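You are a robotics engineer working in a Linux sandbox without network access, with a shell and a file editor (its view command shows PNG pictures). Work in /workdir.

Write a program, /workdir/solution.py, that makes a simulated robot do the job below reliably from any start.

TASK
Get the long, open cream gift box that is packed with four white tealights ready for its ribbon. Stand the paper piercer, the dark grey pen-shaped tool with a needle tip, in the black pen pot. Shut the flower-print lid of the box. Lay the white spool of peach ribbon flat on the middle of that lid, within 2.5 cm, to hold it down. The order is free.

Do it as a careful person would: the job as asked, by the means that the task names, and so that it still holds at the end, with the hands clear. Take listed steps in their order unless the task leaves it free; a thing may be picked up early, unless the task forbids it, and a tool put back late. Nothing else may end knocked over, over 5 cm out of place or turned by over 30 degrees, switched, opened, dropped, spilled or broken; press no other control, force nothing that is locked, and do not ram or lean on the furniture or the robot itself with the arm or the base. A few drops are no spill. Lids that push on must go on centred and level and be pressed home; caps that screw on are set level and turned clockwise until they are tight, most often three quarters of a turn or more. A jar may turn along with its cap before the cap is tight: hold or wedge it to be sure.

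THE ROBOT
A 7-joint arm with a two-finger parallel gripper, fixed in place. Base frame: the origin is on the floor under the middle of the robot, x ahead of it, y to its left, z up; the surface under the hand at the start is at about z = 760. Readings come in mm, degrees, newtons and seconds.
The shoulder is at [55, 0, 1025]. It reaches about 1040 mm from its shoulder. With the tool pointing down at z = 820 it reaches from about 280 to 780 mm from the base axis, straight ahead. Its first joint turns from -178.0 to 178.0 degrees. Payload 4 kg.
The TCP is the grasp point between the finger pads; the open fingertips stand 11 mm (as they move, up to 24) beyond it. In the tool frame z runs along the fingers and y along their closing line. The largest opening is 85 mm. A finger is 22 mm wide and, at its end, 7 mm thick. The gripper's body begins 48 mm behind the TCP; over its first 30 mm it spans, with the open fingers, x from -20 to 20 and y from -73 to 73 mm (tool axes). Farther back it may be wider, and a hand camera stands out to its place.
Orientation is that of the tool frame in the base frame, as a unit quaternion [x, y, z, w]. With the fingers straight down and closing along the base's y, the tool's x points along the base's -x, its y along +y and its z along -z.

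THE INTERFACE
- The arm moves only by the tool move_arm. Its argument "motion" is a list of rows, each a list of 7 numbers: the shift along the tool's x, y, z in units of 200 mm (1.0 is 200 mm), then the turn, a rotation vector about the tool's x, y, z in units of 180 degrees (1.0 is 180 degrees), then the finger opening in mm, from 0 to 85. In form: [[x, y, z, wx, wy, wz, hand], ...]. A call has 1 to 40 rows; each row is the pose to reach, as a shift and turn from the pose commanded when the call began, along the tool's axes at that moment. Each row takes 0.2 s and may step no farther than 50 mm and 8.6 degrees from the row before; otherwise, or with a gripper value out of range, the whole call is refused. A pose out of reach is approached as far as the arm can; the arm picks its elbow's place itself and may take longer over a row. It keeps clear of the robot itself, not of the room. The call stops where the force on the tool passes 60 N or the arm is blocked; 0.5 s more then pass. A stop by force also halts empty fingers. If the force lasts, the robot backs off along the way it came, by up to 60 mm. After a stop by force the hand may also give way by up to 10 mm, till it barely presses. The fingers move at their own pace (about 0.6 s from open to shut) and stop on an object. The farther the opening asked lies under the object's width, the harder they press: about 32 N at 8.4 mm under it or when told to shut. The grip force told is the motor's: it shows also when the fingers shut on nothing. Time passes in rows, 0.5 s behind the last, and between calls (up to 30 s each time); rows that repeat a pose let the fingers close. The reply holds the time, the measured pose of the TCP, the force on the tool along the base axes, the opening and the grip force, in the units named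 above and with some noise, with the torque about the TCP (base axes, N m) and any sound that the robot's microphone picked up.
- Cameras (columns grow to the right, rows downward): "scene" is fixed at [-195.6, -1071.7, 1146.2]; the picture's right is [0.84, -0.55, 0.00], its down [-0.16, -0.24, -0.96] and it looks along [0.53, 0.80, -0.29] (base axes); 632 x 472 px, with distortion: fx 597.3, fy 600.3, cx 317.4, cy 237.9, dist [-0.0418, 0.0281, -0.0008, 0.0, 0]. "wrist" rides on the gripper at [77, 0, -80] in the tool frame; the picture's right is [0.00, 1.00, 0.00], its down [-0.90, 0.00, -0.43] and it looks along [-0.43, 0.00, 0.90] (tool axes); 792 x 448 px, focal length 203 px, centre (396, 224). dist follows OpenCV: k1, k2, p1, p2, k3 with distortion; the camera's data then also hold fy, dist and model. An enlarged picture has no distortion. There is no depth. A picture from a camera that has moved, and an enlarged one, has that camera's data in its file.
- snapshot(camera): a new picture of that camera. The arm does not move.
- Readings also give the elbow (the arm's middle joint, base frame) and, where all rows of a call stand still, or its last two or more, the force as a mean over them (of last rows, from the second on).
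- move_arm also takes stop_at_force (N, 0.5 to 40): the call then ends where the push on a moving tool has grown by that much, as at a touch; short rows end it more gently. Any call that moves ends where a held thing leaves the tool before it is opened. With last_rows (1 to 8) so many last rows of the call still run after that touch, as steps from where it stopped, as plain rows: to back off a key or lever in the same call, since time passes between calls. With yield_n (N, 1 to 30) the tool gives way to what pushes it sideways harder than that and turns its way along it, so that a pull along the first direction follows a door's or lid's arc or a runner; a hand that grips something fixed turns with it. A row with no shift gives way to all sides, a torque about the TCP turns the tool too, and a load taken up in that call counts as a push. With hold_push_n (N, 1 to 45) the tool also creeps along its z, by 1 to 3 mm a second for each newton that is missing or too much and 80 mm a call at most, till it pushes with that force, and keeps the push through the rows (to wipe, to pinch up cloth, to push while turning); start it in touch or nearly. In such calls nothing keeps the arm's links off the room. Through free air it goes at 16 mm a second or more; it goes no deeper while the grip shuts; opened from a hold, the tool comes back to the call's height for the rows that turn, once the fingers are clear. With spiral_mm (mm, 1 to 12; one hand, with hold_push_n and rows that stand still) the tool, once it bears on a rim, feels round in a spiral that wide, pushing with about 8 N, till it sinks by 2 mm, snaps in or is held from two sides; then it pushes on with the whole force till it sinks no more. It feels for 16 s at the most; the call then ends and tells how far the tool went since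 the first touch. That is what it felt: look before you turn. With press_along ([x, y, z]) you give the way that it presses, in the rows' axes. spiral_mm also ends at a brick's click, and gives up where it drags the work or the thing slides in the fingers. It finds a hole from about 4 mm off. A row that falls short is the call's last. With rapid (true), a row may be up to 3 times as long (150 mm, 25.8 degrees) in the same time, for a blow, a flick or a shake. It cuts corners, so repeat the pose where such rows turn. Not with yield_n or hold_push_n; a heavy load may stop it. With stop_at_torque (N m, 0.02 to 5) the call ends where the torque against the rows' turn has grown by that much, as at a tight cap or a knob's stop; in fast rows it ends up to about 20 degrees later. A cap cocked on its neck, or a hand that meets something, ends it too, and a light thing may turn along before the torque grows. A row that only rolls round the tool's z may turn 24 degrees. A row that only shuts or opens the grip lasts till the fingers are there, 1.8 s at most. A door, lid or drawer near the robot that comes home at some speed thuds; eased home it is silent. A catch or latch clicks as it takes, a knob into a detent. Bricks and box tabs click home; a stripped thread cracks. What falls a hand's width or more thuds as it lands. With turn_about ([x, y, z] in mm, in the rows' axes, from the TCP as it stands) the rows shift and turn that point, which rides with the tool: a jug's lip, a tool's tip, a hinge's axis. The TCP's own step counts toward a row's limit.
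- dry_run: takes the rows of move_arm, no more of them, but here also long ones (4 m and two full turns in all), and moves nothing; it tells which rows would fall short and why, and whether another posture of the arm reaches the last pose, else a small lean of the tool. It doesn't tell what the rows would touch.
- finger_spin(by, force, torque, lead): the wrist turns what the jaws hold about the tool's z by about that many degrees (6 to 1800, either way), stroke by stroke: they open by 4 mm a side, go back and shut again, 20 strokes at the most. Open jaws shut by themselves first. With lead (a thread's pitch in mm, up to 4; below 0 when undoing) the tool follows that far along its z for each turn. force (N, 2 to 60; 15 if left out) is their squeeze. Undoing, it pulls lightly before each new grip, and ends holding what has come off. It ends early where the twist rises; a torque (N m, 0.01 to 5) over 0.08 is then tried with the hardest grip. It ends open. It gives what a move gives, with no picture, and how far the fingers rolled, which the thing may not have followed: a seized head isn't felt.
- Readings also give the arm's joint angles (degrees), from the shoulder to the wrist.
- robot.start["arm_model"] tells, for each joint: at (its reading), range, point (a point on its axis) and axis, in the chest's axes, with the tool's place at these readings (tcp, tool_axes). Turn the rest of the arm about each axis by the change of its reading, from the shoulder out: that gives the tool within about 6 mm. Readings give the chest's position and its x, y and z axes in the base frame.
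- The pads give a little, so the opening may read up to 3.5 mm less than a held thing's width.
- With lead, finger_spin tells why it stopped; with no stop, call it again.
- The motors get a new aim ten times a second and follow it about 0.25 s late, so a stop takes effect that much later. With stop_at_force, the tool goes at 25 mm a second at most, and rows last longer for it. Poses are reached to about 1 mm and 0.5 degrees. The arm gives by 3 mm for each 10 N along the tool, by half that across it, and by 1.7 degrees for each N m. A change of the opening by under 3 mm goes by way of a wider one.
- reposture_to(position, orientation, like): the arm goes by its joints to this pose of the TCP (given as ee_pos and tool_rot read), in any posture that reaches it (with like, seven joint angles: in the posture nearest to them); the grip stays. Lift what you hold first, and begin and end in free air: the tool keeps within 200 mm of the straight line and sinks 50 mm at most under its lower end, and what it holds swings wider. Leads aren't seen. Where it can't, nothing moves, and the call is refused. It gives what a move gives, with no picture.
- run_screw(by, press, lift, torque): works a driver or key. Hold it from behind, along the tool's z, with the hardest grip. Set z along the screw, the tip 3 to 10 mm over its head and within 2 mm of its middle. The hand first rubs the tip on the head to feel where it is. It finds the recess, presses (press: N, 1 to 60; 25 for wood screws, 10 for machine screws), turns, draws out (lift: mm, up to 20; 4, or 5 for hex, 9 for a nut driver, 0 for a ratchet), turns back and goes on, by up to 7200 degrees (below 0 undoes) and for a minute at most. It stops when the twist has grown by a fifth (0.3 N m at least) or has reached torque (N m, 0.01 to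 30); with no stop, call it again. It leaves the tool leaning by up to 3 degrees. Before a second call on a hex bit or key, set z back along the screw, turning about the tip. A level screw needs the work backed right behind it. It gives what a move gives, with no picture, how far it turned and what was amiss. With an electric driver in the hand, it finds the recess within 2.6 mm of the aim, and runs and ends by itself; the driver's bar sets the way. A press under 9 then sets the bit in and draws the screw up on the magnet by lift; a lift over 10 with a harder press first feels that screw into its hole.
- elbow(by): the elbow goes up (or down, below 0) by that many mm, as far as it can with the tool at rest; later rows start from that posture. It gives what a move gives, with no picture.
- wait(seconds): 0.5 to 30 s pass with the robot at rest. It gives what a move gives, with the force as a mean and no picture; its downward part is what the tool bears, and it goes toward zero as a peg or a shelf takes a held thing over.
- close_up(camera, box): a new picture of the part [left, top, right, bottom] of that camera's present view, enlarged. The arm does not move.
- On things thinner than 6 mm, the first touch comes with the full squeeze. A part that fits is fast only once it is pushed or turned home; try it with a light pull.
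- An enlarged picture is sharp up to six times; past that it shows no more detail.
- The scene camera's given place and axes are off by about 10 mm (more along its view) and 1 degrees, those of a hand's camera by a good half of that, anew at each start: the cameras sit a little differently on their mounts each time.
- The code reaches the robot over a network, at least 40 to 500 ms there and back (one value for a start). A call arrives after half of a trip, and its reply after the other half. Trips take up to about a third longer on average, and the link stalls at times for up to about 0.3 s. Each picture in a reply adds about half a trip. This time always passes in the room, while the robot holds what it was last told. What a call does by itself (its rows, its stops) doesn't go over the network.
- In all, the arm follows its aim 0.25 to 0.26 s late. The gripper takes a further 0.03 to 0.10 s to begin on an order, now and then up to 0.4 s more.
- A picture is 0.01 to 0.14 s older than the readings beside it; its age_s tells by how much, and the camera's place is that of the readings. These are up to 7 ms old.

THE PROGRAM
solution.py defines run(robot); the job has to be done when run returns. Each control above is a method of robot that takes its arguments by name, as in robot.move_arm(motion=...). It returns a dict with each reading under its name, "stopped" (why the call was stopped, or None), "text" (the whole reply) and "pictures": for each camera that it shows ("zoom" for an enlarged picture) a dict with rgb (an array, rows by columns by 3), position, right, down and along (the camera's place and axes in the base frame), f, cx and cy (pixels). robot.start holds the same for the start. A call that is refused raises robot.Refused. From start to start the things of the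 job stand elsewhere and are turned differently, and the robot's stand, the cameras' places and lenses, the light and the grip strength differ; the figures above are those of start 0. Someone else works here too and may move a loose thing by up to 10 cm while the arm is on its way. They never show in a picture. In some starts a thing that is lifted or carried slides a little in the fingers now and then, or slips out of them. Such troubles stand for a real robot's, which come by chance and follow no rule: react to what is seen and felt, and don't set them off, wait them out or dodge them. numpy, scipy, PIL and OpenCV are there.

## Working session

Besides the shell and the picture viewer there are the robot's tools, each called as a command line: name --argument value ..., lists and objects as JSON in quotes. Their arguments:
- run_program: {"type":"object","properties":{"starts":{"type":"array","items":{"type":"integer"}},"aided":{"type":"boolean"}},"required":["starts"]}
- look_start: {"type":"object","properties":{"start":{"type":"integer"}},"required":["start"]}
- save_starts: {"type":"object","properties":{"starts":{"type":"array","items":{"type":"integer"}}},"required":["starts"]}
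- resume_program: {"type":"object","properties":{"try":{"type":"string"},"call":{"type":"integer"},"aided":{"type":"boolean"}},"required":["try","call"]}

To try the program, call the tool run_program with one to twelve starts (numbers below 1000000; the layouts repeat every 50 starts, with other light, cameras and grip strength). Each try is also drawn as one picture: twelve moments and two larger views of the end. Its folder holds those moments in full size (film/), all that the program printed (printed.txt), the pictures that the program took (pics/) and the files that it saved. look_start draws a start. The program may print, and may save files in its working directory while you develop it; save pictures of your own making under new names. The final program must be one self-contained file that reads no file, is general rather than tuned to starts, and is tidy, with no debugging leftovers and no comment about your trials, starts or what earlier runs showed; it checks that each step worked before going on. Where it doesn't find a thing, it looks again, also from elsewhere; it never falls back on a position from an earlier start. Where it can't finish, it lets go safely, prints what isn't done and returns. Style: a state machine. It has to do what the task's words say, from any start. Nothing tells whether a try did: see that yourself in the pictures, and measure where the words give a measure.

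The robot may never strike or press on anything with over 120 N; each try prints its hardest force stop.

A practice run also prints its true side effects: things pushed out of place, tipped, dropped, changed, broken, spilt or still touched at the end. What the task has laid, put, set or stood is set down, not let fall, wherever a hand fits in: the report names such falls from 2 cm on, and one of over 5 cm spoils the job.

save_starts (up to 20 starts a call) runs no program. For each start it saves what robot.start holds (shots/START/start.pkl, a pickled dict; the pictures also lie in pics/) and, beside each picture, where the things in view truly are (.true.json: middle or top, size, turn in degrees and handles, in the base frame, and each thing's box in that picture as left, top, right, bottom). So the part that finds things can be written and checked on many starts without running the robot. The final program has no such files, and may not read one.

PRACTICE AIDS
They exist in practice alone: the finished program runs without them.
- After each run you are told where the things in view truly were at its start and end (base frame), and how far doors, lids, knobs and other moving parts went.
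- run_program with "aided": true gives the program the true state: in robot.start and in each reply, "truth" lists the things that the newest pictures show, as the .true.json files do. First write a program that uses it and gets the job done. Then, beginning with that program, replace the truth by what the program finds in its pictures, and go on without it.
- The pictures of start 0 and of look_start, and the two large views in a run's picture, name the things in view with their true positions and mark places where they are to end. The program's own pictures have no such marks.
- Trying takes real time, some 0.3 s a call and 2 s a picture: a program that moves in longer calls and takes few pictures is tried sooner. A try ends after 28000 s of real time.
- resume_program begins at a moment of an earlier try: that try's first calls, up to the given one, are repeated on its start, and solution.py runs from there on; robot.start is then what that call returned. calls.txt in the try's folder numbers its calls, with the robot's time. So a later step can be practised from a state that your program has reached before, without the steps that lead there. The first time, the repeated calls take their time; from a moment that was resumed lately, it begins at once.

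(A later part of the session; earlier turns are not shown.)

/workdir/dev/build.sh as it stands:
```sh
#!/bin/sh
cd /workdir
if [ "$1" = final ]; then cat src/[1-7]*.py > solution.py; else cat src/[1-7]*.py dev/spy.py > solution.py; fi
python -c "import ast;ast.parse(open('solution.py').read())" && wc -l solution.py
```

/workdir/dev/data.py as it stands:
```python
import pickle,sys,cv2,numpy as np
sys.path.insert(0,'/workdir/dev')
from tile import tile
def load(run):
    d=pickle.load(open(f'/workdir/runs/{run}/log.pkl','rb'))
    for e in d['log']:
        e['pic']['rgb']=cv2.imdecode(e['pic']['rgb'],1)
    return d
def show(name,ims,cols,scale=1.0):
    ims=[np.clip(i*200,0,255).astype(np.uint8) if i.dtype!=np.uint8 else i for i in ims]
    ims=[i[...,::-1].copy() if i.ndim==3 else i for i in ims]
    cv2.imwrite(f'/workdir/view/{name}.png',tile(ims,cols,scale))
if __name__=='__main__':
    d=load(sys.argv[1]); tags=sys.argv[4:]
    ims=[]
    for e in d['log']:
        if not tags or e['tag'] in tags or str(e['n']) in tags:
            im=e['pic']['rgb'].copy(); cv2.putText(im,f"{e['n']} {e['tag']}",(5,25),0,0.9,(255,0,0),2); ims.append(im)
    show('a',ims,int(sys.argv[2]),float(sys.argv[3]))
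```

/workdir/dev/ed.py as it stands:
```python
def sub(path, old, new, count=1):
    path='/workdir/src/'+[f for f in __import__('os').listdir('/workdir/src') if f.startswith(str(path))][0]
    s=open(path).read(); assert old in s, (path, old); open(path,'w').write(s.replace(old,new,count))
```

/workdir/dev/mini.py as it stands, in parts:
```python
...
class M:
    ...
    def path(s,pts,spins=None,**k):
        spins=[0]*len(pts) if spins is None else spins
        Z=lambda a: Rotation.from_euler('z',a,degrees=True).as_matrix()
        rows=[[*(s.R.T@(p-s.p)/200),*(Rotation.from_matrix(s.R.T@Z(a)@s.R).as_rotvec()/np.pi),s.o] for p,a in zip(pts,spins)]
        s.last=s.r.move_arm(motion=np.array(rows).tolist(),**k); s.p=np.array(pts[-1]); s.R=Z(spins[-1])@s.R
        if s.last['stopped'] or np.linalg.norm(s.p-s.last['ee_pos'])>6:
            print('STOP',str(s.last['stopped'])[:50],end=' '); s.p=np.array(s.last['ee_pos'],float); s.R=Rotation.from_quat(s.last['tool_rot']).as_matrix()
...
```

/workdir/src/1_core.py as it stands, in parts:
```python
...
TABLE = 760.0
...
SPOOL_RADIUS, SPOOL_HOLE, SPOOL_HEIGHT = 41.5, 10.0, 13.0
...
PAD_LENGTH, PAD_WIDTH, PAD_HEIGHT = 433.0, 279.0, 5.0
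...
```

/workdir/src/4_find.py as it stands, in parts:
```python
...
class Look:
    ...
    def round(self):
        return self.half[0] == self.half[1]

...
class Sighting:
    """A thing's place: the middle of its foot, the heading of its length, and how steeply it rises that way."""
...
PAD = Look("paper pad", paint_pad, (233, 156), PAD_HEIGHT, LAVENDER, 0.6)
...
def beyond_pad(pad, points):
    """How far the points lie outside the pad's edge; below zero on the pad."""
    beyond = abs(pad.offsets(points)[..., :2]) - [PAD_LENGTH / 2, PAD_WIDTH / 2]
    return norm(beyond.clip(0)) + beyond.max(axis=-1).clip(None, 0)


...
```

resume_program --try "047_start73" --call 168

```text
start 73: the program ran to its end; ended at 541 s after 71 calls; force stops 0; side effects: none; picture: runs/048_start73/film.png
truly, at the start (base frame, mm): paper piercer middle [682.0, -166.0, 770.0], turned -64.0 degrees; pen pot top [362.0, -470.0, 764.0], turned -119.0 degrees; flowered gift box lid middle [617.0, -107.0, 806.0], turned to 110.0 degrees (shut 0.0, open 135.0); peach ribbon spool middle [554.0, 61.0, 766.0], turned 86.0 degrees; pencil middle [345.0, -443.0, 849.0], turned -57.0 degrees; pen middle [333.0, -472.0, 835.0], turned 1.0 degrees; marker pen middle [372.0, -457.0, 831.0], turned -13.0 degrees; pen middle [390.0, -470.0, 835.0], turned 177.0 degrees; pencil middle [378.0, -497.0, 849.0], turned 122.0 degrees; pen middle [347.0, -494.0, 835.0], turned 63.0 degrees; pen pot middle [362.0, -470.0, 809.0], turned -119.0 degrees; tealight middle [602.0, -168.0, 773.0], turned 111.0 degrees; tealight middle [595.0, -131.0, 773.0], turned 44.0 degrees; flowered gift box middle [591.0, -112.0, 774.0], turned -79.0 degrees; bone folder middle [629.0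, -307.0, 768.0], turned -148.0 degrees; tealight middle [588.0, -93.0, 773.0], turned -23.0 degrees
truly, at the end (base frame, mm): paper piercer middle [363.0, -495.0, 829.0], turned -81.0 degrees; pen pot top [362.0, -470.0, 764.0], turned -119.0 degrees; flowered gift box lid middle [613.0, -116.0, 784.0], turned to -0.0 degrees (shut 0.0, open 135.0); peach ribbon spool middle [617.0, -117.0, 791.0], turned -77.0 degrees; ribbon middle [614.0, -117.0, 791.0], its own corners [[583.0, -110.0, 796.0], [583.0, -110.0, 787.0], [603.0, -151.0, 787.0], [602.0, -151.0, 796.0]], 15% lying open; flowered gift box middle [616.0, -116.0, 774.0], turned -83.0 degrees; grid pad middle [689.0, -207.0, 762.0], turned -94.0 degrees; bone folder middle [640.0, -312.0, 768.0], turned -152.0 degrees; bead pot lid middle [760.0, 57.0, 784.0], turned -90.0 degrees; finished gift middle [762.0, -256.0, 782.0], turned -136.0 degrees; bead pot middle [763.0, 57.0, 773.0], turned -90.0 degrees; pencil middle [345.0, -443.0, 849.0], turned -56.0 degrees; chipboard tag middle [565.0, 200.0, 761.0], turned -82.0 degrees
truly, parts that move: flowered gift box lid turns from 0 (shut) to 135 (open) degrees: 110 at the start, -0 to 110 on the way, -0 at the end; green gift box lid turns from 0 (shut) to 135 (open) degrees: -0 at the start, -0 to -0 on the way, -0 at the end
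While laying the spool on the lid: the spool did not lie flat.
The box is ready for its ribbon.
```

```bash
cd /workdir && grep -v ' pic$' runs/048_start73/trace.txt | grep -v search | sed -n '/level_spool/,$p' | cut -c1-190 | head -60
```

```text
(no output)
```

View /workdir/runs/048_start73/film.png

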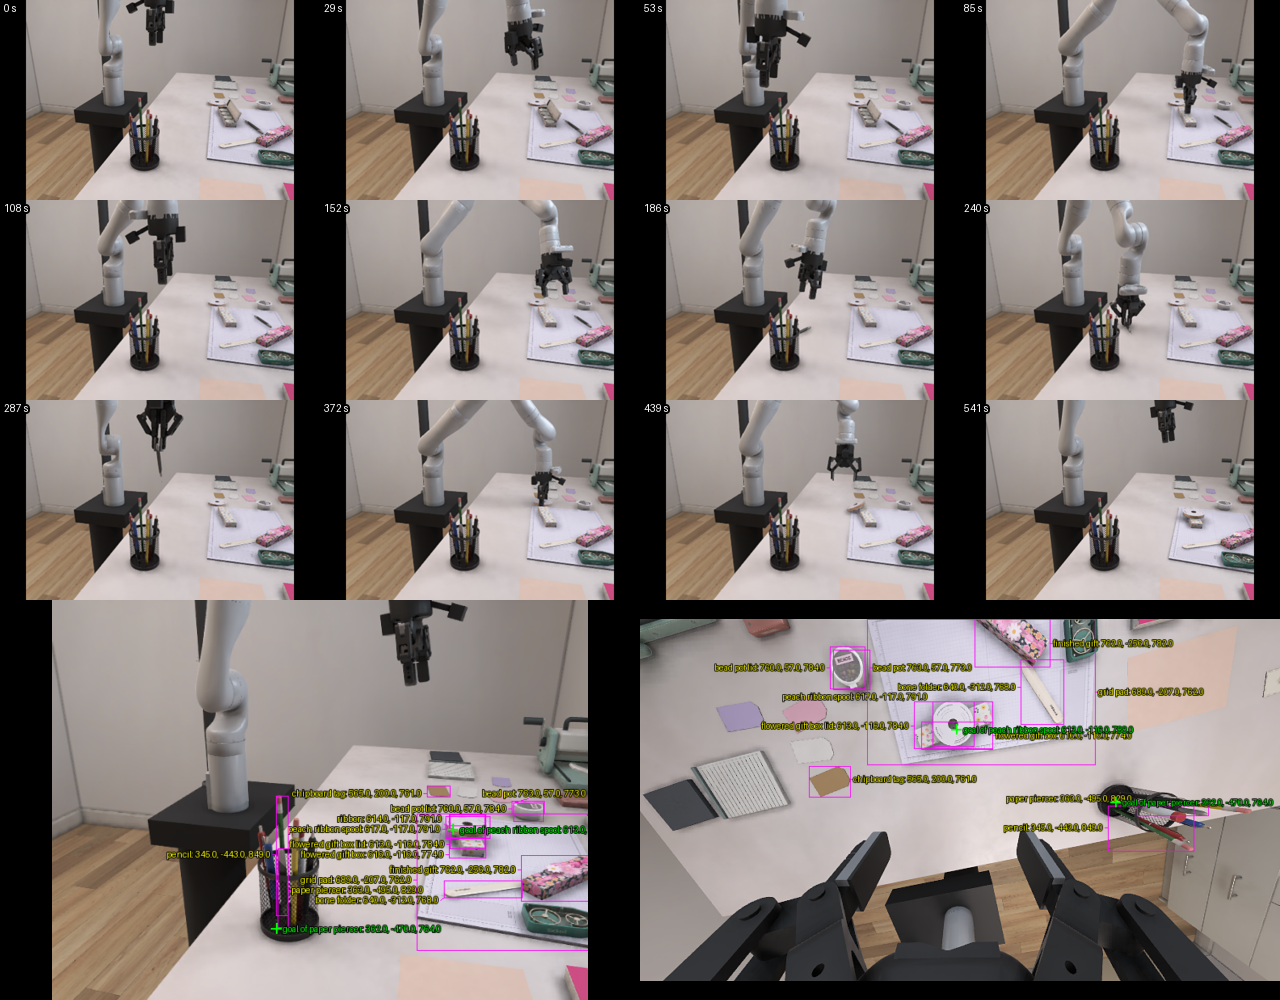

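```bash
cd /workdir && grep -v ' pic$' runs/048_start73/trace.txt | grep -v search | sed -n '/^-- find_spool/,$p' | cut -c1-180 | tail -n +22 | head -70
```

```text
-- recover 
31 move 3 t 459.3 [540.2, -29.9, 811.0] F [0.6, 0.5, -0.2] w 24.2 [-25, 45, -35, 97, 32, 49, -24] 
32 move 8 t 461.6 [540.1, -29.5, 862.1] F [0.8, 0.6, 0.7] w 24.2 [-27, 41, -38, 94, 30, 56, -21] 
33 move 8 t 463.9 [508.6, -27.0, 1070.7] F [0.0, 0.2, -0.1] w 85.1 [-38, 17, -47, 88, 15, 70, -14] 
34 repo 0 t 466.9 [509.0, -28.0, 1070.3] F [0.6, -0.1, 0.3] w 85.1 [-4, 12, 0, 89, 0, 69, 0] 
-- find_spool 
35 move 1 t 467.7 [509.1, -27.9, 1070.1] F [-0.6, -0.4, 0.3] w 85.1 [-4, 12, 0, 89, 0, 69, 0] 
36 repo 0 t 468.6 [509.1, -28.0, 1070.1] F [0.1, 0.0, 0.2] w 85.1 [-4, 12, 0, 89, 0, 69, 0] 
37 move 6 t 470.4 [469.1, -129.3, 1161.5] F [0.1, -0.6, 0.2] w 85.1 [-11, 0, 6, 90, 0, 69, 0] 
      refine <paper pad/pad [671.5, -197.9, 760.0] h89.8 L0.77> 0.0s
39 move 11 t 473.9 [449.2, 30.8, 912.6] F [-0.3, -0.3, -0.6] w 85.1 [18, 22, 4, 109, 16, 53, -108] 
41 move 17 t 478.2 [452.8, -8.7, 925.0] F [0.0, 0.1, -0.2] w 85.1 [-19, 20, -22, 108, 8, 51, 15] 
43 move 8 t 480.7 [455.3, -27.5, 924.9] F [-0.6, 0.0, -1.2] w 85.1 [-12, 19, -11, 108, 5, 51, -30] 
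      refine <ribbon spool/spool [512.9, -26.2, 764.6] h0.0 L0.90> 0.1s
      refine <ribbon spool/spool [555.5, -52.9, 766.2] h0.0 L0.33> 0.5s
      refine <ribbon spool/spool [532.1, 20.8, 760.9] h0.0 L0.17> 0.1s
-- take_spool 
      away_from_pad [-1.0, 0.0, 0.0] 0.0s
      plan_winding [SpoolGrip(heading=360.0, tilt=0) Winding(sweep=120, roll=([ 1.46957616e-15,  1.20000000e+01, -0.00000000e+00]), draw=([-0.,  0.,  0.]))] 1.0s
45 move 7 t 484.7 [485.6, -26.7, 821.3] F [0.4, 0.3, -0.2] w 85.1 [-14, 34, -14, 108, 13, 39, -8] 
      refine <ribbon spool/spool [511.1, -26.2, 760.0] h0.0 L0.80> 0.0s
47 move 9 t 487.4 [484.9, -25.1, 777.8] F [0.1, 0.7, -0.3] w 85.1 [-12, 39, -12, 110, 15, 32, -10] 
48 move 8 t 489.6 [512.7, -25.4, 776.9] F [0.5, -0.3, -0.2] w 85.1 [-12, 41, -12, 104, 14, 36, -9] 
49 move 6 t 491.6 [513.0, -26.8, 770.9] F [-0.4, -0.7, 0.4] w 85.1 [-12, 42, -12, 104, 14, 35, -9] stopped in row 6: the force on the tool changed by as much a
50 move 1 t 492.4 [513.7, -26.5, 772.1] F [-0.8, -0.4, 0.6] w 85.1 [-11, 42, -12, 104, 14, 35, -9] 
51 move 3 t 493.8 [513.8, -26.5, 772.4] F [0.4, 0.1, 1.4] w 83.0 [-12, 42, -12, 104, 14, 35, -9] 
52 move 40 t 502.5 [512.8, -14.4, 772.2] F [-0.7, -0.7, 2.7] w 83.0 [12, 42, 21, 105, -24, 37, -97] 
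53 move 5 t 504.2 [513.7, -13.7, 794.4] F [-0.4, -0.3, 0.2] w 83.0 [12, 40, 22, 105, -22, 40, -99] 
54 wait 0 t 506.3 [513.6, -13.8, 794.1] F [-0.6, 0.3, -0.4] w 83.0 [12, 40, 22, 105, -22, 40, -99] 
      weight 0.400 0.0s
55 move 3 t 507.5 [512.5, -14.1, 818.9] F [-0.3, -0.6, -0.2] w 83.0 [13, 37, 23, 104, -20, 43, -100] 
      plan_draw [[[508.2, -14.2, 819.1] ..] [[503.2, -14.2, 819.1] ..] [[498.2, -14.2, 819.1] ..]] 0.3s
56 move 32 t 514.9 [353.1, -13.2, 820.0] F [-0.2, -0.5, -0.6] w 83.0 [30, 28, 32, 128, -11, 34, -111] 
-- bring_spool 
57 move 15 t 518.7 [520.0, -70.3, 820.1] F [0.4, -1.2, -0.3] w 83.0 [-2, 32, 3, 116, 14, 20, -38] 
-- lay_spool <gift box/shut_box [617.5, -117.4, 765.0] h96.8 L0.68>
      plan_laying SpoolGrip(heading=300, tilt=0) 0.1s
59 move 8 t 522.7 [617.6, -116.7, 813.2] F [0.0, -0.2, -0.2] w 82.4 [-11, 48, 1, 77, -1, 55, -47] 
60 move 11 t 524.9 [617.1, -117.9, 799.2] F [0.0, -0.7, 0.2] w 82.4 [-11, 49, 1, 78, -1, 53, -47] stopped in row 8: the force on the tool changed by as much a
61 move 3 t 526.1 [617.9, -117.4, 798.9] F [0.6, 0.6, 0.8] w 85.4 [-11, 50, 1, 78, -1, 53, -47] 
62 move 6 t 528.0 [604.4, -95.6, 824.6] F [-0.5, -0.2, -0.5] w 85.4 [-9, 46, 1, 81, -1, 54, -49] 
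-- check_spool 
63 move 6 t 529.8 [535.9, -69.3, 910.7] F [-0.2, 0.4, 0.6] w 85.4 [11, 24, 12, 107, 17, 37, -65] 
65 move 12 t 533.0 [563.0, -91.6, 929.1] F [-0.1, -0.6, -0.6] w 85.4 [-20, 33, -15, 85, 9, 61, 15] 
67 move 7 t 535.3 [562.1, -112.9, 928.0] F [-0.4, -0.4, -0.1] w 85.4 [-15, 32, -4, 85, 3, 61, -26] 
      refine <ribbon spool/spool [617.5, -116.8, 786.4] h0.0 L0.92> 0.0s
      refine <ribbon spool/spool [585.9, -76.2, 782.6] h0.0 L0.34> 0.5s
      refine <ribbon spool/spool [599.6, -165.5, 776.9] h0.0 L0.32> 0.5s
      refine <gift box/box_ends [616.8, -116.3, 763.4] h97.0 L0.69> 0.1s
      refine <gift box/box_ends [668.6, -43.8, 754.7] h6.6 L0.35> 0.1s
      refine <gift box/box_ends [563.0, -183.4, 764.0] h5.7 L0.24> 0.1s
69 move 6 t 539.3 [500.5, -99.7, 1070.5] F [0.1, -0.5, 0.9] w 85.4 [-20, 13, -9, 88, 3, 69, -2] 
70 repo 0 t 540.6 [499.5, -98.3, 1070.1] F [-1.0, 1.1, -0.1] w 85.4 [-12, 12, 1, 89, 0, 69, 0] 
```

```bash
cd /workdir && python - <<'E'
import sys,re,glob; sys.path.insert(0,'/workdir/dev')
from off import *
for f in sorted(glob.glob('runs/0[34]*/trace.txt')):
    t=open(f).read()
    for m in re.finditer(r'away_from_pad \[',t):
        h=t[:m.start()]
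        pads=re.findall(r'refine <paper pad/pad (\[.*?\]) h(\S+) L(\S+)>',h); sp=re.findall(r'refine <ribbon spool/spool (\[.*?\]) h(\S+) L(\S+)>',h)[-3:]
        if not pads: continue
        p=pads[-1]; s=max(sp,key=lambda x:float(x[2]))
        print(f.split('/')[1],round(float(beyond_pad(Sighting(PAD,np.array(eval(p[0])),float(p[1])),np.array(eval(s[0])))),1),s[0],end=' | ')
E
```

```text
033_start5 33.7 [552.2, -629.7, 760.0] | 033_start7 38.4 [448.8, -442.5, 762.7] | 033_start9 33.8 [893.5, -185.7, 758.9] | 036_start13 36.9 [514.3, -438.1, 759.9] | 037_start13 35.5 [514.0, -438.9, 759.7] | 040_start13 39.2 [519.1, -439.6, 759.8] | 045_start55 32.3 [549.6, -630.3, 761.6] | 045_start57 37.2 [449.5, -440.2, 760.7] | 045_start59 33.6 [892.9, -187.2, 760.4] | 047_start113 41.6 [515.7, -431.4, 761.7] | 047_start73 42.2 [554.9, 61.2, 761.4] | 048_start73 19.7 [512.9, -26.2, 764.6] | 
```

```bash
cd /workdir && python - <<'E'
import sys; sys.path.insert(0,'dev')
from ed import sub
sub(6,'''    """The way off the pad's edge if that may be caught between the spool's flanges, else None."""
    if spool.foot[2] > TABLE + PAD_HEIGHT or not 0 < beyond_pad(pad, spool.foot) < SPOOL_RADIUS + margin:''','''    """The way off the pad's edge if that may be caught between the spool's flanges, else None.

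    A spool that overlaps the pad further than its wound ribbon allows lies on top of it.
    """
    if spool.foot[2] > TABLE + PAD_HEIGHT or not 26 < beyond_pad(pad, spool.foot) < SPOOL_RADIUS + margin:''')
E
sh dev/build.sh; grep -E "^-- lay_spool" runs/047_*/trace.txt | cut -c1-120; for r in runs/047_*; do sed -n '/^-- bring_spool/,/^-- check_spool/p' $r/trace.txt | grep -E "^[0-9]+ move" | head -2 | awk -v r=$r '{printf "%s rows %s z %s  ", r, $3, $8} END {print ""}'; done
```

```text
1876 solution.py
runs/047_start113/trace.txt:-- lay_spool <gift box/shut_box [327.6, -499.2, 765.0] h56.5 L0.74>
runs/047_start64/trace.txt:-- lay_spool <gift box/shut_box [374.8, -603.8, 765.0] h56.3 L0.71>
runs/047_start71/trace.txt:-- lay_spool <gift box/shut_box [641.9, -162.8, 765.0] h100.3 L0.59>
runs/047_start72/trace.txt:-- lay_spool <gift box/shut_box [642.6, -212.9, 765.0] h100.5 L0.59>
runs/047_start73/trace.txt:-- lay_spool <gift box/shut_box [590.9, -110.9, 765.0] h100.6 L0.59>
runs/047_start73/trace.txt:-- lay_spool <gift box/shut_box [591.4, -111.0, 765.0] h100.3 L0.59>
runs/047_start73/trace.txt:-- lay_spool <gift box/shut_box [592.8, -111.2, 765.0] h99.8 L0.59>
runs/047_start74/trace.txt:-- lay_spool <gift box/shut_box [592.1, -214.1, 765.0] h100.4 L0.60>
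runs/047_start75/trace.txt:-- lay_spool <gift box/shut_box [373.2, -605.3, 765.0] h55.9 L0.64>
runs/047_start76/trace.txt:-- lay_spool <gift box/shut_box [375.1, -534.4, 765.0] h55.2 L0.60>
runs/047_start77/trace.txt:-- lay_spool <gift box/shut_box [641.1, -211.7, 765.0] h100.5 L0.58>
runs/047_start78/trace.txt:-- lay_spool <gift box/shut_box [591.0, -212.6, 765.0] h100.3 L0.58>
runs/047_start113 rows 17 z 820.4]  runs/047_start113 rows 16 z 813.4]  
runs/047_start64 rows 12 z 820.5]  runs/047_start64 rows 7 z 815.2]  
runs/047_start71 rows 17 z 822.1]  runs/047_start71 rows 8 z 816.8]  
runs/047_start72 rows 17 z 820.3]  runs/047_start72 rows 7 z 816.4]  
runs/047_start73 rows 22 z 819.2]  runs/047_start73 rows 3 z 819.4]  
runs/047_start74 rows 14 z 819.4]  runs/047_start74 rows 9 z 812.6]  
runs/047_start75 rows 13 z 819.9]  runs/047_start75 rows 7 z 817.2]  
runs/047_start76 rows 14 z 818.4]  runs/047_start76 rows 9 z 813.8]  
runs/047_start77 rows 18 z 820.0]  runs/047_start77 rows 9 z 816.0]  
runs/047_start78 rows 17 z 820.2]  runs/047_start78 rows 10 z 814.8]  
```

run_program --starts '[79,100,101,102,103,105,107,109,123,121]'

```text
start 79: the program ran to its end; ended at 298 s after 135 calls; force stops 0; side effects: none; picture: runs/049_start79/film.png
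truly, at the start (base frame, mm): paper piercer middle [365.0, -600.0, 770.0], turned -109.0 degrees; pen pot top [131.0, -346.0, 764.0], turned 51.0 degrees; flowered gift box lid middle [361.0, -512.0, 806.0], turned to 110.0 degrees (shut 0.0, open 135.0); peach ribbon spool middle [530.0, -569.0, 771.0], turned 134.0 degrees; pen middle [159.0, -349.0, 835.0], turned 171.0 degrees; pen middle [149.0, -325.0, 835.0], turned -127.0 degrees; pencil middle [143.0, -375.0, 849.0], turned 113.0 degrees; pencil middle [119.0, -316.0, 849.0], turned -68.0 degrees; tealight middle [371.0, -450.0, 773.0], turned -135.0 degrees; tealight middle [350.0, -481.0, 773.0], turned -68.0 degrees; chipboard tag middle [541.0, -258.0, 761.0], turned -127.0 degrees; marker pen middle [119.0, -357.0, 831.0], turned 157.0 degrees; pen middle [103.0, -340.0, 835.0], turned -13.0 degrees; pen pot middle [131.0, -346.0, 809.0], turned 51.0 degrees; flowered gift box middle [339.0, -497.0, 774.0], turned -124.0 degrees; tealight middle [328.0, -513.0, 773.0], turned -1.0 degrees
truly, at the end (base frame, mm): paper piercer middle [135.0, -320.0, 830.0], turned 95.0 degrees; pen pot top [131.0, -346.0, 764.0], turned 51.0 degrees; flowered gift box lid middle [337.0, -496.0, 784.0], turned to -0.0 degrees (shut 0.0, open 135.0); peach ribbon spool middle [338.0, -499.0, 791.0], turned 132.0 degrees; pencil middle [143.0, -375.0, 849.0], turned 113.0 degrees; pen middle [159.0, -349.0, 835.0], turned 171.0 degrees; pen middle [149.0, -325.0, 835.0], turned -127.0 degrees; pencil middle [119.0, -316.0, 849.0], turned -68.0 degrees; marker pen middle [119.0, -357.0, 831.0], turned 157.0 degrees; pen middle [103.0, -340.0, 835.0], turned -13.0 degrees; pen pot middle [131.0, -346.0, 809.0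], turned 51.0 degrees; ribbon middle [340.0, -497.0, 791.0], its own corners [[371.0, -488.0, 796.0], [371.0, -488.0, 787.0], [333.0, -462.0, 787.0], [334.0, -462.0, 796.0]], 14% lying open; flowered gift box middle [339.0, -497.0, 774.0], turned -124.0 degrees; grid pad middle [334.0, -614.0, 762.0], turned -135.0 degrees; bone folder middle [228.0, -661.0, 768.0], turned 167.0 degrees; finished gift middle [357.0, -699.0, 782.0], turned -177.0 degrees
truly, parts that move: flowered gift box lid turns from 0 (shut) to 135 (open) degrees: 110 at the start, -0 to 110 on the way, -0 at the end; green gift box lid turns from 0 (shut) to 135 (open) degrees: -0 at the start, -0 to -0 on the way, -0 at the end
The box is ready for its ribbon.

start 100: the program ran to its end; ended at 535 s after 203 calls; force stops 0; side effects: none; picture: runs/049_start100/film.png
truly, at the start (base frame, mm): paper piercer middle [401.0, -635.0, 770.0], turned -109.0 degrees; pen pot top [132.0, -406.0, 764.0], turned 58.0 degrees; flowered gift box lid middle [396.0, -547.0, 806.0], turned to 110.0 degrees (shut 0.0, open 135.0); peach ribbon spool middle [562.0, -467.0, 766.0], turned 44.0 degrees; pen middle [160.0, -406.0, 835.0], turned 177.0 degrees; pen middle [147.0, -383.0, 835.0], turned -121.0 degrees; pencil middle [147.0, -434.0, 849.0], turned 120.0 degrees; pencil middle [117.0, -378.0, 849.0], turned -62.0 degrees; marker pen middle [121.0, -419.0, 831.0], turned 164.0 degrees; tealight middle [406.0, -485.0, 773.0], turned -135.0 degrees; pen middle [103.0, -404.0, 835.0], turned -7.0 degrees; pen pot middle [132.0, -406.0, 809.0], turned 58.0 degrees; tealight middle [385.0, -517.0, 773.0], turned -68.0 degrees; flowered gift box middle [374.0,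 -532.0, 774.0], turned -124.0 degrees; tealight middle [364.0, -548.0, 773.0], turned -1.0 degrees; chipboard tag middle [576.0, -293.0, 761.0], turned -127.0 degrees
truly, at the end (base frame, mm): paper piercer middle [155.0, -393.0, 830.0], turned 23.0 degrees; pen pot top [132.0, -406.0, 764.0], turned 58.0 degrees; flowered gift box lid middle [372.0, -531.0, 784.0], turned to -0.0 degrees (shut 0.0, open 135.0); peach ribbon spool middle [374.0, -533.0, 791.0], turned 45.0 degrees; pencil middle [147.0, -434.0, 849.0], turned 120.0 degrees; pen middle [160.0, -406.0, 834.0], turned 177.0 degrees; pen middle [147.0, -383.0, 835.0], turned -120.0 degrees; pencil middle [117.0, -378.0, 849.0], turned -62.0 degrees; marker pen middle [121.0, -419.0, 831.0], turned 164.0 degrees; pen middle [103.0, -404.0, 835.0], turned -7.0 degrees; pen pot middle [132.0, -406.0, 809.0], turned 58.0 degrees; ribbon middle [376.0, -534.0, 791.0], its own corners [[386.0, -566.0, 796.0], [386.0, -566.0, 787.0], [411.0, -527.0, 787.0], [411.0, -527.0, 796.0]], 13% lying open; flowered gift box middle [374.0, -533.0, 774.0], turned -124.0 degrees; grid pad middle [369.0, -649.0, 762.0], turned -135.0 degrees; bone folder middle [264.0, -697.0, 768.0], turned 167.0 degrees
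truly, parts that move: flowered gift box lid turns from 0 (shut) to 135 (open) degrees: 110 at the start, -0 to 110 on the way, -0 at the end; green gift box lid turns from 0 (shut) to 135 (open) degrees: -0 at the start, -0 to -0 on the way, -0 at the end
While standing the piercer in the pot: the piercer has slid in the fingers.
While standing the piercer in the pot: what was held slipped out.
While standing the piercer in the pot: the piercer has slid in the fingers.
The box is ready for its ribbon.

start 101: the program ran to its end; ended at 305 s after 135 calls; force stops 0; side effects: none; picture: runs/049_start101/film.png
truly, at the start (base frame, mm): paper piercer middle [365.0, -670.0, 770.0], turned -109.0 degrees; pen pot top [91.0, -441.0, 764.0], turned 13.0 degrees; flowered gift box lid middle [361.0, -583.0, 806.0], turned to 110.0 degrees (shut 0.0, open 135.0); peach ribbon spool middle [496.0, -478.0, 766.0], turned 38.0 degrees; pencil middle [101.0, -410.0, 849.0], turned -107.0 degrees; pen middle [119.0, -435.0, 835.0], turned -166.0 degrees; pen middle [112.0, -461.0, 835.0], turned 132.0 degrees; pencil middle [82.0, -471.0, 849.0], turned 75.0 degrees; pen middle [73.0, -419.0, 835.0], turned -52.0 degrees; marker pen middle [75.0, -442.0, 831.0], turned 119.0 degrees; tealight middle [371.0, -521.0, 773.0], turned -135.0 degrees; pen pot middle [91.0, -441.0, 809.0], turned 13.0 degrees; tealight middle [350.0, -552.0, 773.0], turned -68.0 degrees; flowered gift box middle [339.0, -568.0, 774.0], turned -124.0 degrees; tealight middle [328.0, -583.0, 773.0], turned -1.0 degrees; ribbon middle [497.0, -479.0, 766.0], its own corners [[504.0, -511.0, 771.0], [504.0, -511.0, 762.0], [533.0, -476.0, 762.0], [533.0, -476.0, 771.0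]], 14% lying open
truly, at the end (base frame, mm): paper piercer middle [114.0, -447.0, 829.0], turned -21.0 degrees; pen pot top [91.0, -441.0, 764.0], turned 13.0 degrees; flowered gift box lid middle [337.0, -567.0, 784.0], turned to -0.0 degrees (shut 0.0, open 135.0); peach ribbon spool middle [338.0, -570.0, 791.0], turned 49.0 degrees; pencil middle [101.0, -410.0, 849.0], turned -107.0 degrees; pen middle [119.0, -435.0, 835.0], turned -166.0 degrees; pen middle [112.0, -461.0, 835.0], turned 132.0 degrees; pencil middle [82.0, -471.0, 849.0], turned 75.0 degrees; pen middle [73.0, -419.0, 835.0], turned -52.0 degrees; marker pen middle [75.0, -442.0, 831.0], turned 119.0 degrees; pen pot middle [91.0, -441.0, 809.0], turned 13.0 degrees; ribbon middle [340.0, -570.0, 791.0], its own corners [[352.0, -601.0, 796.0], [352.0, -601.0, 787.0], [374.0, -561.0, 787.0], [374.0, -561.0, 796.0]], 15% lying open; flowered gift box middle [339.0, -568.0, 774.0], turned -124.0 degrees; grid pad middle [334.0, -684.0, 762.0], turned -135.0 degrees; bone folder middle [228.0, -732.0, 768.0], turned 167.0 degrees; chipboard tag middle [541.0, -329.0, 761.0], turned -127.0 degrees
truly, parts that move: flowered gift box lid turns from 0 (shut) to 135 (open) degrees: 110 at the start, -0 to 110 on the way, -0 at the end; green gift box lid turns from 0 (shut) to 135 (open) degrees: -0 at the start, -0 to -0 on the way, -0 at the end
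The box is ready for its ribbon.

start 102: the program ran to its end; ended at 276 s after 135 calls; force stops 0; side effects: none; picture: runs/049_start102/film.png
truly, at the start (base frame, mm): paper piercer middle [782.0, -266.0, 770.0], turned -64.0 degrees; pen pot top [497.0, -639.0, 764.0], turned 78.0 degrees; flowered gift box lid middle [717.0, -207.0, 806.0], turned to 110.0 degrees (shut 0.0, open 135.0); peach ribbon spool middle [884.0, -129.0, 771.0], turned 180.0 degrees; pencil middle [473.0, -618.0, 849.0], turned -41.0 degrees; pen middle [503.0, -612.0, 835.0], turned -100.0 degrees; pen middle [470.0, -647.0, 835.0], turned 14.0 degrees; pen middle [524.0, -629.0, 835.0], turned -162.0 degrees; marker pen middle [491.0, -655.0, 831.0], turned -175.0 degrees; pen pot middle [497.0, -639.0, 809.0], turned 78.0 degrees; pencil middle [521.0, -660.0, 849.0], turned 141.0 degrees; bone folder middle [729.0, -407.0, 768.0], turned -148.0 degrees; tealight middle [702.0, -268.0, 773.0], turned 111.0 degrees
truly, at the end (base frame, mm): paper piercer middle [521.0, -643.0, 829.0], turned -25.0 degrees; pen pot top [497.0, -639.0, 764.0], turned 78.0 degrees; flowered gift box lid middle [689.0, -212.0, 784.0], turned to -0.0 degrees (shut 0.0, open 135.0); peach ribbon spool middle [693.0, -212.0, 791.0], turned -71.0 degrees; ribbon middle [690.0, -213.0, 791.0], its own corners [[659.0, -209.0, 796.0], [659.0, -209.0, 787.0], [683.0, -247.0, 787.0], [683.0, -247.0, 796.0]], 14% lying open; flowered gift box middle [691.0, -212.0, 774.0], turned -79.0 degrees; grid pad middle [770.0, -298.0, 762.0], turned -90.0 degrees; chipboard tag middle [665.0, 100.0, 761.0], turned -82.0 degrees
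truly, parts that move: flowered gift box lid turns from 0 (shut) to 135 (open) degrees: 110 at the start, -0 to 110 on the way, -0 at the end; green gift box lid turns from 0 (shut) to 135 (open) degrees: -0 at the start, -0 to -0 on the way, -0 at the end
The box is ready for its ribbon.

start 103: the program ran to its end; ended at 314 s after 135 calls; force stops 0; side effects: none; picture: runs/049_start103/film.png
truly, at the start (base frame, mm): paper piercer middle [732.0, -166.0, 770.0], turned -64.0 degrees; pen pot top [489.0, -527.0, 764.0], turned -74.0 degrees; flowered gift box lid middle [667.0, -107.0, 806.0], turned to 110.0 degrees (shut 0.0, open 135.0); peach ribbon spool middle [770.0, -60.0, 771.0], turned -90.0 degrees; tealight middle [630.0, -56.0, 773.0], turned -90.0 degrees; tealight middle [638.0, -93.0, 773.0], turned -23.0 degrees; flowered gift box middle [641.0, -112.0, 774.0], turned -79.0 degrees; tealight middle [645.0, -131.0, 773.0], turned 44.0 degrees; tealight middle [652.0, -168.0, 773.0], turned 111.0 degrees; chipboard tag middle [615.0, 200.0, 761.0], turned -82.0 degrees; ribbon middle [768.0, -61.0, 771.0], its own corners [[739.0, -46.0, 776.0], [739.0, -46.0, 767.0], [749.0, -91.0, 767.0], [748.0, -91.0, 776.0]], 14% lying open; bead pot lid middle [810.0, 57.0, 784.0], turned -90.0 degrees; chipboard tag middle [690.0, 210.0, 761.0], turned -96.0 degrees; bead pot middle [813.0, 57.0, 773.0], turned -90.0 degrees; grid pad middle [720.0, -198.0, 762.0], turned -90.0 degrees; chipboard tag middle [765.0, 190.0, 761.0], turned -78.0 degrees
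truly, at the end (base frame, mm): paper piercer middle [482.0, -552.0, 829.0], turned -94.0 degrees; pen pot top [489.0, -527.0, 764.0], turned -74.0 degrees; flowered gift box lid middle [639.0, -112.0, 784.0], turned to -0.0 degrees (shut 0.0, open 135.0); peach ribbon spool middle [642.0, -111.0, 791.0], turned -150.0 degrees; ribbon middle [640.0, -109.0, 791.0], its own corners [[638.0, -77.0, 796.0], [638.0, -77.0, 787.0], [605.0, -108.0, 787.0], [605.0, -108.0, 796.0]], 14% lying open; flowered gift box middle [641.0, -112.0, 774.0], turned -79.0 degrees; grid pad middle [720.0, -198.0, 762.0], turned -90.0 degrees; bone folder middle [679.0, -307.0, 768.0], turned -148.0 degrees; chipboard tag middle [615.0, 200.0, 761.0], turned -82.0 degrees; finished gift middle [796.0, -242.0, 782.0], turned -132.0 degrees; bead pot lid middle [810.0, 57.0, 784.0], turned -90.0 degrees
truly, parts that move: flowered gift box lid turns from 0 (shut) to 135 (open) degrees: 110 at the start, -0 to 110 on the way, -0 at the end; green gift box lid turns from 0 (shut) to 135 (open) degrees: -0 at the start, -0 to -0 on the way, -0 at the end
The box is ready for its ribbon.

start 105: the program ran to its end; ended at 314 s after 141 calls; force stops 0; side effects: none; picture: runs/049_start105/film.png
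truly, at the start (base frame, mm): paper piercer middle [362.0, -594.0, 772.0], turned -108.0 degrees; pen pot top [128.0, -496.0, 764.0], turned 135.0 degrees; flowered gift box lid middle [356.0, -507.0, 807.0], turned to 112.9 degrees (shut 0.0, open 135.0); peach ribbon spool middle [551.0, -630.0, 766.0], turned 139.0 degrees; pencil middle [159.0, -487.0, 849.0], turned -163.0 degrees; pen middle [135.0, -468.0, 835.0], turned -105.0 degrees; pen middle [109.0, -475.0, 835.0], turned -43.0 degrees; pencil middle [97.0, -504.0, 849.0], turned 16.0 degrees; marker pen middle [138.0, -509.0, 831.0], turned -119.0 degrees; pen middle [120.0, -523.0, 835.0], turned 71.0 degrees; pen pot middle [128.0, -496.0, 809.0], turned 135.0 degrees; tealight middle [345.0, -477.0, 774.0], turned -67.0 degrees; tealight middle [324.0, -509.0, 774.0], turned 0.0 degrees; flowered gift box middle [333.0, -492.0, 775.0], turned -123.0 degrees; tealight middle [366.0, -445.0, 774.0], turned -135.0 degrees; tealight middle [303.0, -540.0, 774.0], turned 67.0 degrees
truly, at the end (base frame, mm): paper piercer middle [147.0, -480.0, 829.0], turned 28.0 degrees; pen pot top [128.0, -496.0, 764.0], turned 135.0 degrees; flowered gift box lid middle [337.0, -492.0, 784.0], turned to -0.0 degrees (shut 0.0, open 135.0); peach ribbon spool middle [337.0, -491.0, 794.0], turned 31.0 degrees; pencil middle [159.0, -487.0, 849.0], turned -163.0 degrees; pen middle [135.0, -468.0, 835.0], turned -105.0 degrees; pen middle [109.0, -475.0, 835.0], turned -43.0 degrees; ribbon middle [340.0, -492.0, 796.0], its own corners [[343.0, -523.0, 798.0], [341.0, -525.0, 790.0], [375.0, -494.0, 789.0], [375.0, -494.0, 798.0]], 36% lying open; marker pen middle [138.0, -509.0, 831.0], turned -119.0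 degrees; pencil middle [97.0, -504.0, 849.0], turned 15.0 degrees; pen middle [120.0, -523.0, 835.0], turned 71.0 degrees; flowered gift box middle [339.0, -493.0, 774.0], turned -124.0 degrees; pen pot middle [128.0, -496.0, 809.0], turned 135.0 degrees; grid pad middle [334.0, -609.0, 762.0], turned -135.0 degrees; bone folder middle [229.0, -658.0, 768.0], turned 167.0 degrees; bead pot lid middle [579.0, -496.0, 784.0], turned -135.0 degrees
truly, parts that move: flowered gift box lid turns from 0 (shut) to 135 (open) degrees: 112.9 at the start, -0 to 112.9 on the way, -0 at the end; green gift box lid turns from 0 (shut) to 135 (open) degrees: -0 at the start, -0 to -0 on the way, -0 at the end; blue gift box lid turns from 0 (shut) to 135 (open) degrees: 30.6 at the start, 30.6 to 30.6 on the way, 30.6 at the end
The box is ready for its ribbon.

start 107: the program ran to its end; ended at 330 s after 137 calls; force stops 0; side effects: none; picture: runs/049_start107/film.png
truly, at the start (base frame, mm): paper piercer middle [365.0, -670.0, 771.0], turned -109.0 degrees; pen pot top [55.0, -529.0, 764.0], turned 38.0 degrees; flowered gift box lid middle [361.0, -583.0, 807.0], turned to 110.0 degrees (shut 0.0, open 135.0); peach ribbon spool middle [450.0, -441.0, 767.0], turned 143.0 degrees; pencil middle [51.0, -497.0, 849.0], turned -81.0 degrees; pen middle [78.0, -512.0, 835.0], turned -140.0 degrees; pen middle [29.0, -518.0, 835.0], turned -26.0 degrees; pencil middle [60.0, -560.0, 849.0], turned 100.0 degrees; pen middle [82.0, -539.0, 835.0], turned 158.0 degrees; marker pen middle [41.0, -537.0, 831.0], turned 144.0 degrees; pen pot middle [55.0, -529.0, 809.0], turned 38.0 degrees; tealight middle [328.0, -583.0, 774.0], turned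 -1.0 degrees; flowered gift box middle [339.0, -568.0, 775.0], turned -124.0 degrees; tealight middle [350.0, -552.0, 774.0], turned -68.0 degrees; tealight middle [371.0, -521.0, 774.0], turned -135.0 degrees; bone folder middle [228.0, -732.0, 768.0], turned 167.0 degrees
truly, at the end (base frame, mm): paper piercer middle [81.0, -526.0, 829.0], turned 15.0 degrees; pen pot top [55.0, -529.0, 764.0], turned 38.0 degrees; flowered gift box lid middle [319.0, -565.0, 784.0], turned to -0.0 degrees (shut 0.0, open 135.0); peach ribbon spool middle [320.0, -568.0, 791.0], turned 18.0 degrees; pencil middle [51.0, -497.0, 849.0], turned -81.0 degrees; pen middle [78.0, -512.0, 835.0], turned -140.0 degrees; pen middle [82.0, -539.0, 835.0], turned 158.0 degrees; pencil middle [60.0, -560.0, 849.0], turned 100.0 degrees; pen middle [29.0, -518.0, 835.0], turned -26.0 degrees; marker pen middle [41.0, -537.0, 831.0], turned 145.0 degrees; ribbon middle [320.0, -569.0, 792.0], its own corners [[316.0, -603.0, 796.0], [316.0, -603.0, 787.0], [356.0, -580.0, 788.0], [355.0, -580.0, 797.0]], 17% lying open; pen pot middle [55.0, -529.0, 809.0], turned 38.0 degrees; flowered gift box middle [321.0, -566.0, 774.0], turned -122.0 degrees; grid pad middle [322.0, -683.0, 762.0], turned -132.0 degrees; bone folder middle [218.0, -735.0, 768.0], turned 169.0 degrees
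truly, parts that move: flowered gift box lid turns from 0 (shut) to 135 (open) degrees: 110 at the start, -0 to 110 on the way, -0 at the end; green gift box lid turns from 0 (shut) to 135 (open) degrees: -0 at the start, -0 to -0 on the way, -0 at the end; punch lever turns from 0 (shut) to 20 (open) degrees: -0 at the start, -0 to -0 on the way, -0 at the end
The box is ready for its ribbon.

start 109: the program ran to its end; ended at 375 s after 179 calls; force stops 0; side effects: none; picture: runs/049_start109/film.png
truly, at the start (base frame, mm): paper piercer middle [730.0, -265.0, 771.0], turned -63.0 degrees; pen pot top [463.0, -578.0, 764.0], turned -168.0 degrees; flowered gift box lid middle [665.0, -207.0, 806.0], turned to 110.7 degrees (shut 0.0, open 135.0); peach ribbon spool middle [892.0, -187.0, 766.0], turned 2.0 degrees; chipboard tag middle [615.0, 100.0, 761.0], turned -82.0 degrees; score board middle [650.0, 304.0, 767.0], turned -90.0 degrees; chipboard tag middle [690.0, 110.0, 761.0], turned -96.0 degrees; chipboard tag middle [765.0, 90.0, 761.0], turned -78.0 degrees; chipboard tag middle [790.0, 230.0, 761.0], turned -94.0 degrees; tealight middle [628.0, -156.0, 773.0], turned -90.0 degrees
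truly, at the end (base frame, mm): paper piercer middle [450.0, -589.0, 826.0], turned -149.0 degrees; pen pot top [463.0, -578.0, 764.0], turned -168.0 degrees; flowered gift box lid middle [656.0, -215.0, 784.0], turned to -0.0 degrees (shut 0.0, open 135.0); peach ribbon spool middle [659.0, -214.0, 791.0], turned -136.0 degrees; ribbon middle [634.0, -176.0, 792.0], its own corners [[647.0, -181.0, 796.0], [647.0, -181.0, 787.0], [612.0, -230.0, 765.0], [619.0, -229.0, 772.0]], 41% lying open; flowered gift box middle [659.0, -214.0, 774.0], turned -83.0 degrees; grid pad middle [733.0, -305.0, 762.0], turned -94.0 degrees; pencil middle [472.0, -548.0, 849.0], turned -106.0 degrees; bone folder middle [685.0, -410.0, 768.0], turned -152.0 degrees; chipboard tag middle [615.0, 100.0, 761.0], turned -82.0 degrees; pen middle [443.0, -557.0, 835.0], turned -48.0 degrees
truly, parts that move: flowered gift box lid turns from 0 (shut) to 135 (open) degrees: 110.7 at the start, -0 to 110.7 on the way, -0 at the end; green gift box lid turns from 0 (shut) to 135 (open) degrees: -0 at the start, -0 to -0 on the way, -0 at the end; blue gift box lid turns from 0 (shut) to 135 (open) degrees: 30.6 at the start, 30.6 to 30.6 on the way, 30.6 at the end
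While laying the spool on the lid: the shut lid does not show under the spool.
The box is ready for its ribbon.

start 123: the program ran to its end; ended at 357 s after 139 calls; force stops 0; side effects: none; picture: runs/049_start123/film.png
truly, at the start (base frame, mm): paper piercer middle [682.0, -166.0, 770.0], turned -64.0 degrees; pen pot top [362.0, -470.0, 764.0], turned -119.0 degrees; flowered gift box lid middle [617.0, -107.0, 806.0], turned to 110.0 degrees (shut 0.0, open 135.0); peach ribbon spool middle [554.0, 61.0, 766.0], turned 86.0 degrees; ribbon middle [556.0, 61.0, 766.0], its own corners [[584.0, 45.0, 771.0], [584.0, 45.0, 762.0], [577.0, 90.0, 762.0], [578.0, 90.0, 771.0]], 14% lying open; tealight middle [580.0, -56.0, 773.0], turned -90.0 degrees; tealight middle [588.0, -93.0, 773.0], turned -23.0 degrees; chipboard tag middle [565.0, 200.0, 761.0], turned -82.0 degrees; flowered gift box middle [591.0, -112.0, 774.0], turned -79.0 degrees; tealight middle [595.0, -131.0, 773.0], turned 44.0 degrees; chipboard tag middle [640.0, 210.0, 761.0], turned -96.0 degrees; bead pot lid middle [760.0, 57.0, 784.0], turned -90.0 degrees; bead pot middle [763.0, 57.0, 773.0], turned -90.0 degrees; tealight middle [602.0, -168.0, 773.0], turned 111.0 degrees; chipboard tag middle [715.0, 190.0, 761.0], turned -78.0 degrees; grid pad middle [670.0, -198.0, 762.0], turned -90.0 degrees
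truly, at the end (base frame, mm): paper piercer middle [360.0, -495.0, 829.0], turned -105.0 degrees; pen pot top [362.0, -470.0, 764.0], turned -119.0 degrees; flowered gift box lid middle [589.0, -112.0, 784.0], turned to -0.0 degrees (shut 0.0, open 135.0); peach ribbon spool middle [593.0, -112.0, 791.0], turned -71.0 degrees; ribbon middle [591.0, -113.0, 791.0], its own corners [[558.0, -109.0, 796.0], [558.0, -109.0, 787.0], [583.0, -147.0, 787.0], [582.0, -148.0, 796.0]], 15% lying open; flowered gift box middle [591.0, -112.0, 774.0], turned -79.0 degrees; grid pad middle [670.0, -198.0, 762.0], turned -90.0 degrees; bone folder middle [629.0, -307.0, 768.0], turned -148.0 degrees; finished gift middle [746.0, -242.0, 782.0], turned -132.0 degrees; bead pot lid middle [760.0, 57.0, 784.0], turned -90.0 degrees; bead pot middle [763.0, 57.0, 773.0], turned -90.0 degrees; pencil middle [345.0, -443.0, 849.0], turned -57.0 degrees; chipboard tag middle [565.0, 200.0, 761.0], turned -82.0 degrees; marker pen middle [372.0, -457.0, 831.0], turned -13.0 degrees; pen middle [390.0, -471.0, 835.0], turned 177.0 degrees
truly, parts that move: flowered gift box lid turns from 0 (shut) to 135 (open) degrees: 110 at the start, -0 to 110 on the way, -0 at the end; green gift box lid turns from 0 (shut) to 135 (open) degrees: -0 at the start, -0 to -0 on the way, -0 at the end; top desk pedestal drawer slides from 0 (shut) to 455 (open) mm: 0 at the start, 0 to 0 on the way, 0 at the end
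The box is ready for its ribbon.

start 121: the program ran to its end; ended at 336 s after 136 calls; force stops 0; side effects: none; picture: runs/049_start121/film.png
truly, at the start (base frame, mm): paper piercer middle [732.0, -216.0, 770.0], turned -64.0 degrees; pen pot top [380.0, -501.0, 764.0], turned -96.0 degrees; flowered gift box lid middle [667.0, -157.0, 806.0], turned to 110.0 degrees (shut 0.0, open 135.0); peach ribbon spool middle [824.0, -114.0, 771.0], turned -4.0 degrees; tealight middle [637.0, -143.0, 773.0], turned -23.0 degrees; tealight middle [645.0, -181.0, 773.0], turned 44.0 degrees; flowered gift box middle [641.0, -162.0, 774.0], turned -79.0 degrees; tealight middle [630.0, -106.0, 773.0], turned -90.0 degrees; tealight middle [652.0, -218.0, 773.0], turned 111.0 degrees; pencil middle [354.0, -483.0, 849.0], turned -34.0 degrees; pen middle [406.0, -490.0, 835.0], turned -160.0 degrees; marker pen middle [384.0, -485.0, 831.0], turned 10.0 degrees; pencil middle [406.0, -520.0, 849.0], turned 145.0 degrees; pen middle [354.0, -514.0, 835.0], turned 24.0 degrees; pen pot middle [380.0, -501.0, 809.0], turned -96.0 degrees; bone folder middle [679.0, -357.0, 768.0], turned -148.0 degrees
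truly, at the end (base frame, mm): paper piercer middle [368.0, -520.0, 828.0], turned -141.0 degrees; pen pot top [380.0, -501.0, 764.0], turned -96.0 degrees; flowered gift box lid middle [639.0, -163.0, 784.0], turned to -0.0 degrees (shut 0.0, open 135.0); peach ribbon spool middle [642.0, -166.0, 791.0], turned -44.0 degrees; ribbon middle [640.0, -167.0, 791.0], its own corners [[610.0, -178.0, 796.0], [610.0, -178.0, 787.0], [649.0, -202.0, 787.0], [649.0, -203.0, 796.0]], 14% lying open; flowered gift box middle [641.0, -162.0, 774.0], turned -79.0 degrees; grid pad middle [720.0, -248.0, 762.0], turned -90.0 degrees; bone folder middle [679.0, -357.0, 768.0], turned -148.0 degrees; pencil middle [354.0, -483.0, 849.0], turned -34.0 degrees; pen middle [406.0, -491.0, 835.0], turned -160.0 degrees; marker pen middle [384.0, -485.0, 831.0], turned 10.0 degrees; pencil middle [406.0, -520.0, 849.0], turned 144.0 degrees; pen middle [354.0, -514.0, 835.0], turned 24.0 degrees
truly, parts that move: flowered gift box lid turns from 0 (shut) to 135 (open) degrees: 110 at the start, -0 to 110 on the way, -0 at the end; green gift box lid turns from 0 (shut) to 135 (open) degrees: -0 at the start, -0 to -0 on the way, -0 at the end
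The box is ready for its ribbon.
```

```bash
cd /workdir && ls && wc -l src/* && cat dev/build.sh && ls runs | tail -20
```

```text
dev
pics
runs
shots
solution.py
src
start0
view
  153 src/1_core.py
  217 src/2_arm.py
  186 src/3_eye.py
  413 src/4_find.py
  177 src/5_pot.py
  247 src/6_plan.py
  429 src/7_job.py
 1822 total
#!/bin/sh
cd /workdir
if [ "$1" = final ]; then cat src/[1-7]*.py > solution.py; else cat src/[1-7]*.py dev/spy.py > solution.py; fi
python -c "import ast;ast.parse(open('solution.py').read())" && wc -l solution.py
047_start64
047_start71
047_start72
047_start73
047_start74
047_start75
047_start76
047_start77
047_start78
048_start73
049_start100
049_start101
049_start102
049_start103
049_start105
049_start107
049_start109
049_start121
049_start123
049_start79
```

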